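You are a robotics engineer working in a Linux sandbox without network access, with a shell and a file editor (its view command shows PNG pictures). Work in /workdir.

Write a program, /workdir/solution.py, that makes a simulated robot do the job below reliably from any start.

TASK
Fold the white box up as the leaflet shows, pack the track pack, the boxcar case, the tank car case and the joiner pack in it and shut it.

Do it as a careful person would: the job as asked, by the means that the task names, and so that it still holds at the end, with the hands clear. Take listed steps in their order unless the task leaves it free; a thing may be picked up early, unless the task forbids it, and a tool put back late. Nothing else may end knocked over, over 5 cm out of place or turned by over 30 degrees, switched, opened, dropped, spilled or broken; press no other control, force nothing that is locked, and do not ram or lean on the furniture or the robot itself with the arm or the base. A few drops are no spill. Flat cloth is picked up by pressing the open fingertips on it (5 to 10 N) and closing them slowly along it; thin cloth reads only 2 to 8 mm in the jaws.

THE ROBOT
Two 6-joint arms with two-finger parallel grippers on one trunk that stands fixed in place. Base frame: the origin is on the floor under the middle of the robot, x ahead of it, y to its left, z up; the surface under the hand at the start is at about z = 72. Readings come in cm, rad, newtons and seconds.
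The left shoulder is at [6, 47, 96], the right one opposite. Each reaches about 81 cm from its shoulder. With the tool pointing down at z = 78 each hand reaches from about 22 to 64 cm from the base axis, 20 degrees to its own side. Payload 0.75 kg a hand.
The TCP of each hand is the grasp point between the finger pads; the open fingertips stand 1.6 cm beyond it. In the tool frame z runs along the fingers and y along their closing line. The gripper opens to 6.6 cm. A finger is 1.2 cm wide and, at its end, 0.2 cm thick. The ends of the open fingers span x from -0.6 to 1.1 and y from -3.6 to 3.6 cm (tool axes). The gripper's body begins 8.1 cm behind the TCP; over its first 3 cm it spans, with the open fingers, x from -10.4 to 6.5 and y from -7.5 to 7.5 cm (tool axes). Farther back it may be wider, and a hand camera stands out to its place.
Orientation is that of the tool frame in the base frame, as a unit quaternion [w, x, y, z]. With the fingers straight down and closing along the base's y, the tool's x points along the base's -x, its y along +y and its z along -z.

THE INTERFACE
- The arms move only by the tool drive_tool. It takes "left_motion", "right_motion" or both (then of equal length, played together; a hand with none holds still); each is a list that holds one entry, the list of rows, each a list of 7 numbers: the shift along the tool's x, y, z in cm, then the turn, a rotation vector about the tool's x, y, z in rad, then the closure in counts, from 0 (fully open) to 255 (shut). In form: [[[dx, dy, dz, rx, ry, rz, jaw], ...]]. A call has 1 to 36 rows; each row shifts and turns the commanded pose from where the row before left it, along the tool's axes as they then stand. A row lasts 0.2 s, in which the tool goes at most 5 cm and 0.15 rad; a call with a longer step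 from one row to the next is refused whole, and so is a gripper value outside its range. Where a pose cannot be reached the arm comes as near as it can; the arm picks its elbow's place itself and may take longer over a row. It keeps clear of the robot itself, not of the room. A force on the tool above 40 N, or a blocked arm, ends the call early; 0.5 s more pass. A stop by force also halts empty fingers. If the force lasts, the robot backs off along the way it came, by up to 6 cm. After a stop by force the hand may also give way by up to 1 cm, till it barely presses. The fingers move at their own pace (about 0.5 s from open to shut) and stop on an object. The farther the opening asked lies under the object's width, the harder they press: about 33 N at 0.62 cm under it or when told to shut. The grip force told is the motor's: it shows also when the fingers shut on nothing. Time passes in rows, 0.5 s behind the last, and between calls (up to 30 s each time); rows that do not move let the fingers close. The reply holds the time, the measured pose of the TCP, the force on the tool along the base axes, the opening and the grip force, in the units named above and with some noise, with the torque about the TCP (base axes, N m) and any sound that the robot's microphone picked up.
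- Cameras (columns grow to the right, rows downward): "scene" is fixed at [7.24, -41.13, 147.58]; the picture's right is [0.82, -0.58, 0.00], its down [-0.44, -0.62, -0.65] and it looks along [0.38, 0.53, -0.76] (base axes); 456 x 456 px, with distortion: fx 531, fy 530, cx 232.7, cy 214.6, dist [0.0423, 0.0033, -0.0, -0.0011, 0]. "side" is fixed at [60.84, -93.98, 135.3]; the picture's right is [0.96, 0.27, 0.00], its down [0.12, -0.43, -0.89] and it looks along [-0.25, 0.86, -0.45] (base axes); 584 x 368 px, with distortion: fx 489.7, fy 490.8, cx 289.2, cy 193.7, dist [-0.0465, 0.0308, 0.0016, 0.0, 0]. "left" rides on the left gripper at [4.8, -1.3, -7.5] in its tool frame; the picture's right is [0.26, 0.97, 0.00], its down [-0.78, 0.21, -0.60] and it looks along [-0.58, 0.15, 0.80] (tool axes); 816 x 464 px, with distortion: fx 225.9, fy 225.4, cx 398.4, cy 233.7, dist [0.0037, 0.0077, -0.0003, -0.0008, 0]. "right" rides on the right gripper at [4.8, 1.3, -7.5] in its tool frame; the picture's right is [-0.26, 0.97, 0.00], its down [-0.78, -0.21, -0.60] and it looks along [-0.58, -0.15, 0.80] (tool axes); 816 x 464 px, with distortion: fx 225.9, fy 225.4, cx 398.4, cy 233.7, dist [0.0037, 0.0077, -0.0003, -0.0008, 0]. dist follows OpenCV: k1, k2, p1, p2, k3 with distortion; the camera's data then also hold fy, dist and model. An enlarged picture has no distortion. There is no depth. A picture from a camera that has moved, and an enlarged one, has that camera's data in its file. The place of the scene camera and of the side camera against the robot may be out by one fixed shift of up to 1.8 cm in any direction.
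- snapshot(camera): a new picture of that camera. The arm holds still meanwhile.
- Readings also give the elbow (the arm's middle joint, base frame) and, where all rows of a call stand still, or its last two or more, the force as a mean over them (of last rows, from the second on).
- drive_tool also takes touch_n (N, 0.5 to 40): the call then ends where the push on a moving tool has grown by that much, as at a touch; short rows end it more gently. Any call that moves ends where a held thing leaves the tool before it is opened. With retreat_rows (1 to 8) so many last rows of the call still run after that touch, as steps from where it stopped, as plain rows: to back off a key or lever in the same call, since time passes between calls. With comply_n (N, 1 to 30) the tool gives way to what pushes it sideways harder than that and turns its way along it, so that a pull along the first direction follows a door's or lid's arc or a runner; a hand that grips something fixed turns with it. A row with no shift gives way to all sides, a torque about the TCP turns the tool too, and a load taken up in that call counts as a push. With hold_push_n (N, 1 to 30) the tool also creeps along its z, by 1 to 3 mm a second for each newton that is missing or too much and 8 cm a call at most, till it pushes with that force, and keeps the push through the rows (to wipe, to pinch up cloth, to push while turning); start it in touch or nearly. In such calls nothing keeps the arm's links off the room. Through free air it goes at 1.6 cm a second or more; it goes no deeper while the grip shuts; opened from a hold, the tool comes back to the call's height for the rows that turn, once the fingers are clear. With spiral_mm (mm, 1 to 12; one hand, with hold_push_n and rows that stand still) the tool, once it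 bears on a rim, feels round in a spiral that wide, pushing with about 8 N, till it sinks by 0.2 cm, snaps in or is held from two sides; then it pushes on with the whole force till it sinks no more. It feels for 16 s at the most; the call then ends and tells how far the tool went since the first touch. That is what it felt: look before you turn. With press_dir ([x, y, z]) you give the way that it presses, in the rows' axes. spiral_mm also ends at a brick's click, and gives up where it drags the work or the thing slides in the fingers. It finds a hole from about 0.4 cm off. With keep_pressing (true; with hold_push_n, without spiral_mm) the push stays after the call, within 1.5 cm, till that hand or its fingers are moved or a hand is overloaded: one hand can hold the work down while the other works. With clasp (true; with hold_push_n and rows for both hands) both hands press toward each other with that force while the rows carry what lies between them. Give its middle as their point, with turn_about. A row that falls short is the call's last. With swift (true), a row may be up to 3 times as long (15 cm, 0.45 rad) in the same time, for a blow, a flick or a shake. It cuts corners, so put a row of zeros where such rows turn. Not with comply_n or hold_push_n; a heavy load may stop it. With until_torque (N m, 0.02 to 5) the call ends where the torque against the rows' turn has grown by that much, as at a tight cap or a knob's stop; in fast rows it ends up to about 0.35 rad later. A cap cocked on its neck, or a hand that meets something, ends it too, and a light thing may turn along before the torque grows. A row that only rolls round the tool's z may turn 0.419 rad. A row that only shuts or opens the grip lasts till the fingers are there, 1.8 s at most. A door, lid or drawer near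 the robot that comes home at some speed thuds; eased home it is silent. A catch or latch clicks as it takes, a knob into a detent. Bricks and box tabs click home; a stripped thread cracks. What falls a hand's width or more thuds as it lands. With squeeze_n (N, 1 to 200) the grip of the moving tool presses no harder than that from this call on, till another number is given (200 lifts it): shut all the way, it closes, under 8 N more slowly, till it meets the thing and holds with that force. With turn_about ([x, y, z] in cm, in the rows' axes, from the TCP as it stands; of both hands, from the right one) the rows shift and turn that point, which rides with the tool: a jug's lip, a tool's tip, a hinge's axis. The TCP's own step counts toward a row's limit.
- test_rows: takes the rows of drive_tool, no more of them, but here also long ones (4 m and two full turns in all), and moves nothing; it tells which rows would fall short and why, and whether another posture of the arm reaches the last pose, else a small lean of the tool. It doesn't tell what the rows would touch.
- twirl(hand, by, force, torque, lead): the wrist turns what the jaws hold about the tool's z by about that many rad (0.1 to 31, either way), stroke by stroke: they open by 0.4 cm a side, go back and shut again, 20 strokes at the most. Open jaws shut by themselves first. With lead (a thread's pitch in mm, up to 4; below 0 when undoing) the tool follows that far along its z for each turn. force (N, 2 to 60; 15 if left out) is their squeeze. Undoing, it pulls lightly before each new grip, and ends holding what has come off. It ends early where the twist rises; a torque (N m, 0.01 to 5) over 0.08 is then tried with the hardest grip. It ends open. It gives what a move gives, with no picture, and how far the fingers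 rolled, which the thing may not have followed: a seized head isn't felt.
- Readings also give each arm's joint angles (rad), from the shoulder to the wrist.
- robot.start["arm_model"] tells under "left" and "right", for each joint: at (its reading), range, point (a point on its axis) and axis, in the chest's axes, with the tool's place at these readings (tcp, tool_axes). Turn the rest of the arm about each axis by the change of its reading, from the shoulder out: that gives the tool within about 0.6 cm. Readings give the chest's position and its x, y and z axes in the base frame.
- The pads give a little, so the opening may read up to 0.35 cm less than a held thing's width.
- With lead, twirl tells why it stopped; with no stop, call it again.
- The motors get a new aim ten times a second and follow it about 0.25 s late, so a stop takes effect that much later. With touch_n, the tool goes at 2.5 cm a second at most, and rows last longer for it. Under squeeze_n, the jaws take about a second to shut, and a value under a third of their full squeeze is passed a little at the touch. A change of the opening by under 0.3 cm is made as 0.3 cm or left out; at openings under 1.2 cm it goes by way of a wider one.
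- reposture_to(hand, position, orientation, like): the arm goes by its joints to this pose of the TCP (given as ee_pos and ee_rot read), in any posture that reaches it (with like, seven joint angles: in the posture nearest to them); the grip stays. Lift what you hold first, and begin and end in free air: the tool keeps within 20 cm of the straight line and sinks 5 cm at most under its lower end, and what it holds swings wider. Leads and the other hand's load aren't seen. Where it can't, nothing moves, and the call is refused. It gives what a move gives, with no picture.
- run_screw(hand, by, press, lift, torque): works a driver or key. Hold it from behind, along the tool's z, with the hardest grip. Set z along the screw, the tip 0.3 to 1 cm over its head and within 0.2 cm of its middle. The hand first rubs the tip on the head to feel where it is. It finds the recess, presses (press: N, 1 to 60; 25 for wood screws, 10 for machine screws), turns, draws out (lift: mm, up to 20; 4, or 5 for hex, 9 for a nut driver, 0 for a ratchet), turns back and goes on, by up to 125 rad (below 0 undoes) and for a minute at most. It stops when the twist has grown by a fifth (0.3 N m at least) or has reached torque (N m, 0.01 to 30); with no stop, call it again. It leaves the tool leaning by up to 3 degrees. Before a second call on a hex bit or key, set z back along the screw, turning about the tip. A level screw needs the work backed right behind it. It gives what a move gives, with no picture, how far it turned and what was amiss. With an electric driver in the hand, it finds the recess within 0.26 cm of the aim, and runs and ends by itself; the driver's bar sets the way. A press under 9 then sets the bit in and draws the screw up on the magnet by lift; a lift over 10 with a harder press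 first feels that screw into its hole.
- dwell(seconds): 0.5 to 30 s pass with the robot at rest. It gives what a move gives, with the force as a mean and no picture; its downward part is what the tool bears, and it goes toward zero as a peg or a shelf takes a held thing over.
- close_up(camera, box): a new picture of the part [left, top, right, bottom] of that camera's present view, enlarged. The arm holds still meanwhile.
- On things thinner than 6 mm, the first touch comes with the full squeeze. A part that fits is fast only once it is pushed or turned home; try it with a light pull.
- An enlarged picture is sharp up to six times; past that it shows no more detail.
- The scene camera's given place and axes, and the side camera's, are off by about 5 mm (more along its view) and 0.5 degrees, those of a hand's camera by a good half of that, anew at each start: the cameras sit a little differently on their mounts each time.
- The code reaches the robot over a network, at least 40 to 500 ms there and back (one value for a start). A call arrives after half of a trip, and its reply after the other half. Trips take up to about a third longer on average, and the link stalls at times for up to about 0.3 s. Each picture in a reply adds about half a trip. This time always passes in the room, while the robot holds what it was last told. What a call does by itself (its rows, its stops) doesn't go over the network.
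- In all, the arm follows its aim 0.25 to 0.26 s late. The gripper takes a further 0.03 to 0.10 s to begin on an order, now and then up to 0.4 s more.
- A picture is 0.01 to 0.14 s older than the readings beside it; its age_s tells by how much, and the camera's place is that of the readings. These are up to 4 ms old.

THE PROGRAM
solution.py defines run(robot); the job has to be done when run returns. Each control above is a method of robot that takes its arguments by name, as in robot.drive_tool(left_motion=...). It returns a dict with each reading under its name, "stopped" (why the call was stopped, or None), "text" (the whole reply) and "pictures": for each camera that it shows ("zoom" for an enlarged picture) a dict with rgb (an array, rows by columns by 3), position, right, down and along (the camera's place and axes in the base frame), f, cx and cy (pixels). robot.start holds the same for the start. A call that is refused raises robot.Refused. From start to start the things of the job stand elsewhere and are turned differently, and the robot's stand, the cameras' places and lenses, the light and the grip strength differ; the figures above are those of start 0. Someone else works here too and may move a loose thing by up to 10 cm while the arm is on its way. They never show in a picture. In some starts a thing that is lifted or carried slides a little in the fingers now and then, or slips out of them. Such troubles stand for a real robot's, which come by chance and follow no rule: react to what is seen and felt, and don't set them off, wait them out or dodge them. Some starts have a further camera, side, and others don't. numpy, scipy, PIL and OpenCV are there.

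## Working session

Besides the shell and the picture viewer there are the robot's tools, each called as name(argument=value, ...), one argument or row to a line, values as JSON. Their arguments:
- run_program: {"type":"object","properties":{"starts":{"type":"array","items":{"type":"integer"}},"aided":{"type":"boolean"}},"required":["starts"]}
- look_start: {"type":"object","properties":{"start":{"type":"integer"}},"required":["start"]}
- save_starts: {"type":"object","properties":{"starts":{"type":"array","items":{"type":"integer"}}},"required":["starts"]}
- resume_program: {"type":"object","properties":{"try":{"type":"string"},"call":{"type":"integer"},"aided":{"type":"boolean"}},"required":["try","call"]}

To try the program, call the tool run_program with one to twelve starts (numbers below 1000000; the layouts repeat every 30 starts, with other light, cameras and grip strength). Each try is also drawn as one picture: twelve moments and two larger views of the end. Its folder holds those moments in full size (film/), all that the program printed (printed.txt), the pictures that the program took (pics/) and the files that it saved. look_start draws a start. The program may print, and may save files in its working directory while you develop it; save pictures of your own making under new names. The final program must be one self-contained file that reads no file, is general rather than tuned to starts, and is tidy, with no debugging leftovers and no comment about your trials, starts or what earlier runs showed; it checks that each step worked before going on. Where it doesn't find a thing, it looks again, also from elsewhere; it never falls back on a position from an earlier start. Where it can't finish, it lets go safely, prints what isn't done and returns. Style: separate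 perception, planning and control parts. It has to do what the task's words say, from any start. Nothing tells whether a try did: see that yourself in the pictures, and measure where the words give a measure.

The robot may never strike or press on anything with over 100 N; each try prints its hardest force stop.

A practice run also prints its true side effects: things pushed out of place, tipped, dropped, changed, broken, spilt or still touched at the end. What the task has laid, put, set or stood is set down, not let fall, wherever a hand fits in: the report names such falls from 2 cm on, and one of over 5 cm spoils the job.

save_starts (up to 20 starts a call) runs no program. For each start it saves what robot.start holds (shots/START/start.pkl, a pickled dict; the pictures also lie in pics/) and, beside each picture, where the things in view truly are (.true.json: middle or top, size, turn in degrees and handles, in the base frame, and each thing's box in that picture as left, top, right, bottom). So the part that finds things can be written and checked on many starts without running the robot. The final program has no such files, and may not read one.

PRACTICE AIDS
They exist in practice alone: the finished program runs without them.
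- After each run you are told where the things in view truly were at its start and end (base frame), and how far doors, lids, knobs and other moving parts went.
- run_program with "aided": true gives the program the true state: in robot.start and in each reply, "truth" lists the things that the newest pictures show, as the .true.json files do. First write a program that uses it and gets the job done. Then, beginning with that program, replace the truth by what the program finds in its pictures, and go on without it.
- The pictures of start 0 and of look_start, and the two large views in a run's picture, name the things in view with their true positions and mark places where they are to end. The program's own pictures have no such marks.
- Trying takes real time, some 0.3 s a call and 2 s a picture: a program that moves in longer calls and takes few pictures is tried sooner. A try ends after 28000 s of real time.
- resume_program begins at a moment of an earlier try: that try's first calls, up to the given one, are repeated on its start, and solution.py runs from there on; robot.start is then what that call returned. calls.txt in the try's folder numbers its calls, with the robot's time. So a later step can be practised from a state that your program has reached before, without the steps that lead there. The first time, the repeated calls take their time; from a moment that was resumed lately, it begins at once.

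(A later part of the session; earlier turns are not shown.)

```bash
cd /workdir; ls; ls dev dev/f tools; wc -l dev/f/*.py dev/*.py
```

```text
dev
pics
runs
shots
solution.py
start0
tools
dev:
a1.py
a10.py
a11.py
a12.py
a13.py
a14.py
a15.py
a2.py
a3.py
a4.py
a5.py
a6.py
a7.py
a8.py
a9.py
box0.py
e1.py
e10.py
e11.py
e12.py
e13.py
e14.py
e15.py
e16.py
e17.py
e18.py
e19.py
e2.py
e20.py
e21.py
e22.py
e23.py
e24.py
e25.py
e26.py
e27.py
e28.py
e29.py
e3.py
e30.py
e31.py
e32.py
e33.py
e34.py
e35.py
e36.py
e37.py
e38.py
e4.py
e5.py
e6.py
e7.py
e8.py
e9.py
err15.pkl
err6.pkl
f
fit0.py
hook.py
k3.py
kin0.py
lib0.py
lib1.py
lib2.py
m3.py
mk.sh
mk2.sh
model15.py
p3.py
p3_run060.py
s1.py

dev/f:
a_geometry.py
b_perception.py
d_control.py

tools:
ang.py
catches.py
last.sh
mock.py
mont.py
rd.py
top.py
truth.py
   212 dev/f/a_geometry.py
    38 dev/f/b_perception.py
   191 dev/f/d_control.py
    22 dev/a1.py
    10 dev/a10.py
    27 dev/a11.py
    16 dev/a12.py
    17 dev/a13.py
    34 dev/a14.py
    11 dev/a15.py
    19 dev/a2.py
    18 dev/a3.py
    59 dev/a4.py
    29 dev/a5.py
    28 dev/a6.py
    21 dev/a7.py
    23 dev/a8.py
    19 dev/a9.py
    27 dev/box0.py
    22 dev/e1.py
    16 dev/e10.py
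    19 dev/e11.py
    20 dev/e12.py
    26 dev/e13.py
    23 dev/e14.py
    34 dev/e15.py
    21 dev/e16.py
    22 dev/e17.py
    13 dev/e18.py
    26 dev/e19.py
    17 dev/e2.py
    29 dev/e20.py
     8 dev/e21.py
    19 dev/e22.py
    20 dev/e23.py
    13 dev/e24.py
     9 dev/e25.py
    11 dev/e26.py
    12 dev/e27.py
    12 dev/e28.py
     6 dev/e29.py
    20 dev/e3.py
    13 dev/e30.py
     9 dev/e31.py
    31 dev/e32.py
    10 dev/e33.py
    29 dev/e34.py
    33 dev/e35.py
     7 dev/e36.py
    13 dev/e37.py
     7 dev/e38.py
    27 dev/e4.py
    22 dev/e5.py
    21 dev/e6.py
    23 dev/e7.py
    21 dev/e8.py
    16 dev/e9.py
    45 dev/fit0.py
    17 dev/hook.py
    40 dev/k3.py
    26 dev/kin0.py
    67 dev/lib0.py
    60 dev/lib1.py
    92 dev/lib2.py
   183 dev/m3.py
    13 dev/model15.py
   207 dev/p3.py
   207 dev/p3_run060.py
    45 dev/s1.py
  2523 total
```

```bash
cd /workdir; cat dev/f/a_geometry.py dev/f/b_perception.py
```

```text
"""Folds the white mailer box, packs the four packs into it and shuts it.

Lengths are in cm, forces in N and the angles of creases in degrees. Points are given in the base frame, but with
z counted from the table top. A hand's pose is that of the point between its fingertips.

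Parts: geometry (arms, box), perception (hand cameras), planning (poses, places), control (arms), the job's steps.
"""
import itertools
import re

import cv2
import numpy as np
from scipy import ndimage, signal
from scipy.spatial.transform import Rotation

# ======================================================================================================================
# Geometry
# ======================================================================================================================

X, Y, Z = np.eye(3)
TABLE = 72.0 * Z
TIP = 1.6
OPEN = 6.59
DOWN = np.diag([-1.0, 1.0, -1.0])


class Trouble(Exception):
    """A move or a look did not go as planned."""


def sind(angle):
    return np.sin(np.radians(angle))


def cosd(angle):
    return np.cos(np.radians(angle))


def unit(v):
    return np.asarray(v, float) / np.linalg.norm(v)


def cross(a, b):
    return np.array([a[1] * b[2] - a[2] * b[1], a[2] * b[0] - a[0] * b[2], a[0] * b[1] - a[1] * b[0]], float)


def rotation(vector):
    return cv2.Rodrigues(np.asarray(vector, float))[0]


def turn(axis, angle):
    return rotation(np.radians(angle) * np.asarray(axis, float))


def rotvec(R):
    return Rotation.from_matrix(R).as_rotvec()


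def heading(v):
    return np.degrees(np.arctan2(v[1], v[0]))


def tool(closing, along=-Z):
    """Orientation of a hand whose fingers point along `along` and close along `closing`."""
    z = unit(along)
    y = unit(closing - z * (closing @ z))
    return np.stack([cross(y, z), y, z], 1)


def steps(start, end, size):
    """Values from just after `start` to `end`, at most `size` apart."""
    return np.linspace(start, end, max(1, int(np.ceil(abs(end - start) / size))) + 1)[1:]


def grid(*axes):
    return np.stack(np.meshgrid(*axes, indexing='ij'), -1).reshape(-1, len(axes))


class Kinematics:
    """One arm: waist, shoulder, elbow and a spherical wrist."""

    JOINTS = [0, 1, 3, 4, 5, 6]

    def __init__(self, model, chest):
        at, points = np.array(model['at'])[self.JOINTS], np.array(model['point'])[self.JOINTS] + chest
        self.range = np.array(model['range'])[self.JOINTS]
        self.shoulder = points[1]
        self.sign = np.sign(model['axis'][0][2])
        self.upper, self.fore = np.linalg.norm(points[2] - points[1]), np.linalg.norm(points[4] - points[2])
        self.hand = np.linalg.norm(np.array(model['tcp']) + chest - points[4]) + TIP
        self.crook = np.arccos((points[2] - points[1])[2] / self.upper) - at[1]
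        self.range[2, 0], self.range[4, 0] = self.crook + 0.15, 0.15

    def chain(self, q):
        """The hand's pose, and a point on each joint's axis with that axis."""
        spin = Z * self.sign
        waist = rotation(spin * q[0])
        fore = waist @ rotation(Y * (q[1] + q[2]))
        rolled = fore @ rotation(spin * q[3])
        R = rolled @ rotation(Y * q[4]) @ rotation(spin * q[5])
        elbow = self.shoulder + self.upper * (waist @ rotation(Y * (q[1] + self.crook)))[:, 2]
        wrist = elbow + self.fore * fore[:, 2]
        points = np.array([self.shoulder, self.shoulder, elbow, wrist, wrist, wrist])
        axes = np.array([spin, waist[:, 1], waist[:, 1], fore @ spin, rolled[:, 1], R @ spin])
        return wrist + self.hand * R[:, 2], R, points, axes

    def forward(self, q):
        return self.chain(q)[:2]

    def inverse(self, p, R):
        """Joint angles with the elbow up, for one pose or a stack of them; nan where out of reach."""
        d = p - self.hand * R[..., 2] - self.shoulder
        r = np.linalg.norm(d, axis=-1)
        azimuth, dip = np.arctan2(d[..., 1], d[..., 0]), np.arccos(d[..., 2] / r)
        with np.errstate(invalid='ignore'):
            up = dip - np.arccos((r * r + self.upper ** 2 - self.fore ** 2) / (2 * r * self.upper))
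            fore = dip + np.arccos((r * r + self.fore ** 2 - self.upper ** 2) / (2 * r * self.fore))
        ca, sa, cf, sf = (a[..., None] for a in (np.cos(azimuth), np.sin(azimuth), np.cos(fore), np.sin(fore)))
        out = ca * R[..., 0, :] + sa * R[..., 1, :]
        wx, wy, wz = cf * out - sf * R[..., 2, :], ca * R[..., 1, :] - sa * R[..., 0, :], sf * out + cf * R[..., 2, :]
        return np.stack([self.sign * azimuth, up - self.crook, fore - up + self.crook,
                         self.sign * np.arctan2(wy[..., 2], wx[..., 2]), np.arccos(np.clip(wz[..., 2], -1, 1)),
                         self.sign * np.arctan2(wz[..., 1], -wz[..., 0])], -1)

    def margin(self, q):
        """How far the joints are from their limits, from the stretched elbow and from the straight wrist."""
        return np.nan_to_num(np.minimum(q - self.range[:, 0], self.range[:, 1] - q).min(-1), nan=-1.0)


def mirror(outline):
    return [(-u, v) for u, v in outline]


def both(half):
    return half + mirror(half)[::-1]


# The blank: u runs across it, v toward the lid. Each panel: its parent, a point on its crease, the way from the
# crease out over the panel, and its outline.
SIDE = [(9.1, -8.22), (14.35, -8.22), (14.35, 8.22), (9.1, 8.22)]
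FRONT_EAR = [(9.37, -8.22), (14.2, -8.22), (14.2, -12.3), (13.2, -14.3), (9.37, -14.3)]
BACK_EAR = [(9.37, 8.22), (14.2, 8.22), (14.2, 12.0), (13.2, 13.9), (9.37, 13.9)]
WING = [(8.8, 14.1), (9.8, 14.4), (10.7, 15.0), (12.0, 16.5), (13.45, 19.0), (13.45, 27.85), (8.8, 29.6)]
PANELS = {
    'floor': (None, (0, 0), (1, 0), both([(9.1, -8.45), (9.1, 8.45)])),
    'right side': ('floor', (9.1, 0), (1, 0), SIDE),
    'left side': ('floor', (-9.1, 0), (-1, 0), mirror(SIDE)),
    'right front ear': ('right side', (11.8, -8.22), (0, -1), FRONT_EAR),
    'left front ear': ('left side', (-11.8, -8.22), (0, -1), mirror(FRONT_EAR)),
    'right back ear': ('right side', (11.8, 8.22), (0, 1), BACK_EAR),
    'left back ear': ('left side', (-11.8, 8.22), (0, 1), mirror(BACK_EAR)),
    'front wall': ('floor', (0, -8.45), (0, -1), both([(9.22, -8.45), (9.22, -13.65)])),
    'wall top': ('front wall', (0, -13.65), (0, -1), both([(8.93, -13.65), (8.93, -14.13)])),
    'inner wall': ('wall top', (0, -14.13), (0, -1),
                   both([(8.9, -14.13), (8.6, -19.28), (6.8, -19.28), (6.6, -19.47), (3.5, -19.47), (3.3, -19.28)])),
    'back wall': ('floor', (0, 8.45), (0, 1), both([(9.22, 8.45), (9.22, 13.69)])),
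    'lid': ('back wall', (0, 13.69), (0, 1), both([(8.8, 13.69), (8.8, 30.0)])),
    'right lid wing': ('lid', (8.8, 23), (1, 0), WING),
    'left lid wing': ('lid', (-8.8, 23), (-1, 0), mirror(WING)),
    'lid flap': ('lid', (0, 30.0), (0, 1), both([(8.55, 30.0), (7.3, 34.6)])),
}
HALF_CARD = 0.08


class Box:
    """The box's place (x, y, yaw) and the angle of each crease, all reached by name."""

    def __init__(self, x=0.0, y=0.0, yaw=0.0, state=None):
        self.state = {**dict.fromkeys(PANELS, 0.0), **(state or {}), 'x': x, 'y': y, 'yaw': yaw}
        self.R, self.origin, self.frames = turn(Z, yaw), np.array([x, y, 0.0]), {}

    def __getitem__(self, name):
        return self.state[name]

    @property
    def place(self):
        return np.array([self['x'], self['y'], self['yaw']])

    def but(self, changes):
        state = {**self.state, **changes}
        return Box(state['x'], state['y'], state['yaw'], state)

    def moved(self, place):
        return Box(*place, self.state)

    def at(self, u, v, z=0.0):
        return self.origin + self.R @ [u, v, z]

    def local(self, points):
        return (points - self.origin) @ self.R

    def frame(self, name):
        """Rotation and shift that take the flat blank's coordinates of a panel to where it is now."""
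        if name not in self.frames:
            parent, pivot, out, _ = PANELS[name]
            if parent is None:
                self.frames[name] = self.R, self.at(0, 0, HALF_CARD)
            else:
                (R, t), crease = self.frame(parent), np.array([*pivot, 0.0])
                fold = turn([out[1], -out[0], 0], self[name])
                self.frames[name] = R @ fold, t + R @ (crease - fold @ crease)
        return self.frames[name]

    def on(self, name, u, v, off=0.0):
        """A point of a panel, `off` from its middle plane toward the inside of the box."""
        R, t = self.frame(name)
        return t + R @ [u, v, off]

    def corners(self):
        return np.array([self.on(name, *point) for name, panel in PANELS.items() for point in panel[3]])


# ======================================================================================================================
# Perception
# ======================================================================================================================

class Eye:
    """A hand camera, with what is learnt about its arm: six joint offsets and six values for the camera's mount."""

    def __init__(self, kin, picture, p, R):
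        self.kin, self.values = kin, np.zeros(12)
        position, axes = self.told(picture)
        self.mount = R.T @ (position - p), R.T @ axes

    @staticmethod
    def told(picture):
        axes = np.stack([picture['right'], picture['down'], picture['along']], 1)
        return picture['position'] - TABLE, Rotation.from_matrix(axes).as_matrix()

    @property
    def offsets(self):
        return self.values[:6]

    def readings(self, picture):
        """The joint readings at which a picture was taken."""
        position, axes = self.told(picture)
        R = axes @ self.mount[1].T
        return self.kin.inverse(position - R @ self.mount[0], R)

    def camera(self, readings, values=None):
        values = self.values if values is None else values
        p, R = self.kin.forward(readings + values[:6])
        return p + R @ (self.mount[0] + values[6:9]), R @ rotation(values[9:]) @ self.mount[1]


class View:
    def __init__(self, picture, eye, width):
        self.picture, self.eye, self.width, self.readings = picture, eye, width, eye.readings(picture)
```

```bash
cd /workdir; cat dev/f/d_control.py dev/hook.py dev/s1.py dev/mk2.sh
```

```text
# ======================================================================================================================
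# Control
# ======================================================================================================================

FRICTION = np.array([4.5, 10, 7, 3, 3, 5]) * 1e-3
STIFFNESS = np.array([80.0, 270, 240, 30, 80, 20])
STILL = {}


class Arm:
    """Moves one hand through goals, making up for joint offsets, sag, friction and give.

    A goal is a dict with any of: p and R (pose) or q (joint angles), w (opening), F (force to exert).
    """

    def __init__(self, rig, name):
        self.rig, self.name = rig, name
        self.kin = Kinematics(rig.reply['arm_model'][name], np.round(rig.reply['chest position']) - TABLE)
        self.eye = Eye(self.kin, rig.reply['pictures'][name], *self.reading())
        self.w = OPEN
        self.sync()

    def reading(self):
        R = Rotation.from_quat(np.roll(self.rig.reply[self.name + '_ee_rot'], -1)).as_matrix()
        return np.array(self.rig.reply[self.name + '_ee_pos']) - TABLE + TIP * R[:, 2], R

    def joints(self):
        return self.kin.inverse(*self.reading()) + self.eye.offsets

    def pose(self):
        return self.kin.forward(self.joints())

    @property
    def width(self):
        return self.rig.reply[self.name + '_grip_width']

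    def sync(self):
        """Takes the measured pose as the one aimed at, as the robot does after a stop."""
        self.q, self.command = self.joints(), self.reading()
        self.p, self.R = self.pose()
        self.F, self.lead, self.bias = np.zeros(3), np.zeros(6), np.zeros(6)

    def anchor(self, p):
        """Moves to a point close by with an absolute command, from which the rows' steps count."""
        self.sync()
        self.q, self.p = self.solve(p, self.R), p
        self.command = tip, R = self.aim(self.q, self.F)
        self.rig.call('reposture_to', hand=self.name, position=(tip - TIP * R[:, 2] + TABLE).tolist(),
                      orientation=np.roll(Rotation.from_matrix(R).as_quat(), 1).tolist())

    def solve(self, p, R):
        q = self.kin.inverse(p, R)
        if self.kin.margin(q - self.eye.offsets) < -0.03:
            raise Trouble(f'the {self.name} hand cannot reach {np.round(p, 1)}')
        return q

    def aim(self, q, force):
        """The pose to command so that the joints truly come to `q` while the fingertips exert `force`."""
        p, R, points, axes = self.kin.chain(q)
        upper, fore, hand = unit(points[2] - points[1]), unit(points[3] - points[2]), R[:, 2]
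        levers = np.array([0 * hand, 18 * upper + 6 * fore + 3 * hand, 11 * fore + hand, 7 * hand, 6 * hand, 0 * hand])
        sag = (np.cross(levers, -Z) * axes).sum(1) * 1e-3
        give = np.cross(axes, p - points) @ force / 100 / STIFFNESS
        return self.kin.forward(q - self.eye.offsets - sag + give + self.lead + self.bias)

    def row_count(self, goal, step, swing):
        if 'q' in goal:
            change = np.abs(goal['q'] - self.q)
            return max(change[:3].sum() * 60 / step, change[3:].sum() / swing / 1.5)
        return max(np.linalg.norm(goal.get('p', self.p) - self.p) / step,
                   np.linalg.norm(rotvec(self.R.T @ goal.get('R', self.R))) / swing,
                   np.linalg.norm(goal.get('F', self.F) - self.F) / 10)

    def aims(self, goal, count):
        """The commanded poses and openings that lead to a goal in `count` even steps."""
        p, R = self.kin.forward(goal['q']) if 'q' in goal else (goal.get('p', self.p), goal.get('R', self.R))
        w, force, twist = goal.get('w', self.w), goal.get('F', self.F), rotvec(self.R.T @ R)
        start, aims = self.q, []
        for t in np.arange(1, count + 1) / count:
            if 'q' in goal:
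                q = start + (goal['q'] - start) * t
            else:
                q = self.solve(self.p + (p - self.p) * t, self.R @ rotation(twist * t))
            if np.abs(q - self.q).max() > 1:
                raise Trouble(f'the {self.name} wrist would have to flip')
            self.lead, self.q = np.clip(self.lead + 3 * (q - self.q), -FRICTION, FRICTION), q
            aims.append((*self.aim(q, self.F + (force - self.F) * t), self.w + (w - self.w) * t))
        self.p, self.R, self.w, self.F = p, R, w, force
        return aims

    def encode(self, aims):
        rows = []
        for p, R, w in aims:
            (p0, R0), self.command = self.command, (p, R)
            shift = R0.T @ (p - TIP * R[:, 2] - p0 + TIP * R0[:, 2])
            rows.append(np.r_[shift, rotvec(R0.T @ R), np.clip(255 * (1 - w / OPEN), 0, 255)].tolist())
        return [rows]

    def go(self, *goals, **options):
        self.rig.play(*[{self: goal} for goal in goals], **options)

    def settle(self, rounds=2, tolerance=0.1):
        """Works off what the joints' friction has left of the way."""
        for _ in range(rounds):
            if np.linalg.norm(self.pose()[0] - self.p) < tolerance:
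                return
            error = self.q - self.joints()
            lead = np.sign(error) * FRICTION
            off = np.abs(error) > 1e-3 * np.array([1, 1, 1, 2, 2, 4])
            gain = np.where(np.abs(lead - self.lead) < 0.5 * FRICTION, 0.9, 0.4)
            self.bias, self.lead = self.bias + off * gain * error, np.where(off, lead, self.lead)
            self.go(STILL)

    def travel(self, goal, height=10.0):
        """Goes up to `height`, across by the joints and down to the goal."""
        self.bias = np.zeros(6)
        way = [dict(p=np.r_[self.p[:2], height], F=0 * Z)] if self.p[2] < height - 0.5 else []
        above = np.r_[goal['p'][:2], max(height, goal['p'][2])]
        way.append(dict(q=self.solve(above, goal['R']), w=goal.get('w', self.w)))
        self.go(*way, goal, STILL, STILL, step=4, swing=0.13)

    def look(self):
        return View(self.rig.call('snapshot', camera=self.name)['pictures'][self.name], self.eye, self.width)


class Rig:
    """Both arms, and the line to the robot."""

    def __init__(self, robot):
        self.robot, self.reply = robot, robot.start
        self.left, self.right = self.arms = Arm(self, 'left'), Arm(self, 'right')
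        self.clicks = 0

    def call(self, name, **arguments):
        try:
            reply = getattr(self.robot, name)(**arguments)
        except self.robot.Refused as refusal:
            raise Trouble(str(refusal)) from None
        if 't' in reply:
            self.reply = reply
            self.clicks += ''.join(re.findall('heard.*', reply['text'])).count('click')
        return reply

    def wait(self, seconds):
        self.call('dwell', seconds=seconds)

    def play(self, *stages, step=3.0, swing=0.1, **options):
        """Plays stages, each a dict of arm to goal, with at most `step` cm and `swing` rad a row."""
        aims = {arm: [] for arm in self.arms if any(arm in stage for stage in stages)}
        before = {arm: dict(vars(arm)) for arm in aims}
        try:
            for stage in stages:
                count = max(1, *(int(np.ceil(arm.row_count(stage.get(arm, STILL), step, swing) - 1e-6)) for arm in aims))
                for arm in aims:
                    aims[arm] += arm.aims(stage.get(arm, STILL), count)
        except Trouble:
            for arm in aims:
                vars(arm).update(before[arm])
            raise
        self.send(aims, options)

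    def send(self, aims, options):
        while any(aims.values()):
            aims = self.split(aims)
            reply = self.call('drive_tool', **{arm.name + '_motion': arm.encode(aims[arm][:36]) for arm in aims},
                              **options)
            done = 36
            if reply['stopped'] and 'left the tool' in reply['stopped']:
                done = min(int(re.search(r'row (\d+)', reply['stopped'])[1]), max(map(len, aims.values())) - 1)
                for arm in self.arms:
                    arm.command = arm.reading()
            elif reply['stopped'] or 'out of reach' in reply['text']:
                for arm in self.arms:
                    arm.sync()
                raise Trouble(reply['stopped'] or 'a pose was out of reach')
            aims = {arm: rest[done:] for arm, rest in aims.items()}

    @staticmethod
    def split(aims):
        """Cuts steps that are too long for one row."""
        rows, last = {arm: [] for arm in aims}, {arm: arm.command for arm in aims}
        for targets in zip(*aims.values()):
            moves = {arm: (p - last[arm][0], rotvec(last[arm][1].T @ R), w) for arm, (p, R, w) in zip(aims, targets)}
            count = 1 + int(max(max(np.linalg.norm(d) / 4.6, np.linalg.norm(r) / 0.145) for d, r, _ in moves.values()))
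            for arm, (shift, twist, w) in moves.items():
                p, R = last[arm]
                rows[arm] += [(p + shift * t, R @ rotation(twist * t), w) for t in np.arange(1, count + 1) / count]
                last[arm] = rows[arm][-1][:2]
        return rows


import pickle, time
np.set_printoptions(precision=2,suppress=True,linewidth=200)
LOG=[]; TRUTH={}; SEEN={}
def note(r):
    SEEN.clear(); SEEN.update({t['name'].replace('white box ',''):t for t in r.get('truth') or []}); TRUTH.update(SEEN)
_call=Rig.call
def logged(self,name,**k):
    r=_call(self,name,**k); note(r)
    LOG.append(dict(name=name,args=k,reply={a:b for a,b in r.items() if a!='pictures'},pics={c:{**{a:b for a,b in p.items() if a!='rgb'},'png':cv2.imencode('.jpg',p['rgb'],[1,97,cv2.IMWRITE_JPEG_SAMPLING_FACTOR,cv2.IMWRITE_JPEG_SAMPLING_FACTOR_444])[1]} for c,p in r.get('pictures',{}).items()},tag=TAG[0]))
    return r
TAG=[None]
Rig.call=logged
def save(robot,**more):
    st=dict(robot.start); st['pictures']={c:{a:b for a,b in p.items() if a!='rgb'} for c,p in st.get('pictures',{}).items()}
    pickle.dump(dict(start=st,log=LOG,**more),open('log.pkl','wb'))
def true_box():
    t=TRUTH['white box']; return Box(*t['centre'][:2],t['yaw'],{k:v['now'] for k,v in TRUTH.items() if 'now' in v})
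def viewpoint(arm,target,distance,tilt,swing,roll):
    R=turn(Z,heading(target-arm.kin.shoulder)+swing)@turn(Y,-tilt)@DOWN@turn(Z,roll)
    return dict(p=target-R@(distance*np.array([-sind(12),0,cosd(12)])+arm.eye.mount[0]),R=R)
HAND=np.array([(0,3.6,0),(0,-3.6,0),(0,7.5,-9.7),(0,-7.5,-9.7),(-10.4,2.5,-9.7),(-10.4,-2.5,-9.7),(-13,0,-14),(6.5,0,-9.7)])
def calib_views(arm,box,vs,n=8):
    far=box.corners()[:,0].max(); c=[]
    for u,v,d,tilt,swing,roll in itertools.product((-5,5),vs,(21,28,36),(0,20,40,52),(-35,0,35),(-120,-60,0,60,120)):
        g=viewpoint(arm,box.at(u,v),d,tilt,swing,roll); q=arm.kin.inverse(g['p'],g['R']); P=g['p']+HAND@g['R'].T
        if arm.kin.margin(q)>0.2 and abs(q[3])<1.3 and P[:,2].min()>8 and (P[:,0]-0.3*P[:,2]).max()<max(far,52)-3 and P[:,0].min()>24: c.append((q,g))
    Q=np.array([q for q,_ in c])*[2,2,2,1,1,0.6]; pick=[int(np.argmin(np.linalg.norm(Q-Q.mean(0),axis=1)))]
    while len(pick)<n: pick.append(int(np.argmax(np.linalg.norm(Q[:,None]-Q[pick],axis=2).min(1))))
    order=[pick.pop(0)]
    while pick: order.append(pick.pop(int(np.argmin(np.linalg.norm(Q[pick]-Q[order[-1]],axis=1)))))
    print(arm.name,len(c),'candidates'); return [c[i][1] for i in order]
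def guard(rig,arm):
    out=[]
    for z in (0.5,4,9):
        for tilt,head,roll in itertools.product((0,25,45),(-90,-45,0,45,90),(0,90,180,270)):
            if tilt==0 and head not in(0,45): continue
            R=turn(Z,head)@turn(Y,-tilt)@DOWN@turn(Z,roll); y=15 if arm.name=='left' else -10
            p1,p2=np.array([44,y,z+3.]),np.array([16,y,z+3.])
            if arm.kin.margin(arm.kin.inverse(p1,R))<0.1 or arm.kin.margin(arm.kin.inverse((p1+p2)/2-3*X,R))<0.1: continue
            c=arm.command; rows=arm.encode([(p1+10*Z,R,OPEN),(p1,R,OPEN),(p2,R,OPEN)]); arm.command=c
            try: out.append((p2,R,rig.call('test_rows',**{arm.name+'_motion':rows})['text']))
            except Trouble as e: out.append((p2,R,str(e)))
    return out
def run(robot):
    rig=Rig(robot); note(robot.start); a,b=rig.arms; G=None
    try:
        for arm in rig.arms: arm.anchor(arm.p+1*Z)
        P=lambda *x: np.array(x,float)
        rig.play({a:dict(q=a.solve(P(36,30,24),DOWN)),b:dict(q=b.solve(P(36,-20,24),DOWN))},{},{},step=4,swing=0.13); TAG[0]='first'
        a.look(); b.look()
        for arm in rig.arms: print(arm.name,arm.pose()[0]-arm.p)
        for ya,yb,r in((25,-22,90),(42,-5,-90)):
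            rig.play({a:dict(q=a.solve(P(40,ya,24),turn(Z,-r)@DOWN if r>0 else turn(Z,70)@DOWN)),b:dict(q=b.solve(P(40,yb,24),turn(Z,r)@DOWN if r>0 else turn(Z,-70)@DOWN))},{},{},step=4,swing=0.13); a.look(); b.look()
        box=true_box(); TAG[0]='calib'
        b.travel(dict(p=P(34,-28,24),R=DOWN))
        for g in calib_views(a,box,(-10,4,20)): a.travel(g); a.look()
        a.travel(dict(p=P(36,44,24),R=DOWN))
        for g in calib_views(b,box,(-14,-6,2)): b.travel(g); b.look()
        b.travel(dict(p=P(34,-28,24),R=DOWN))
        if abs(box['x']-40.9)<0.1: a.travel(dict(p=P(40,20,20),R=DOWN)); G=guard(rig,a)
    except Trouble as e: print('TROUBLE',e)
    finally: save(robot,guard=G)
#!/bin/bash
cd /workdir/dev; cat f/[a-z]_*.py "$@" > ../solution.py; cd ..; python3 -c "import runpy; runpy.run_path('solution.py')"
```

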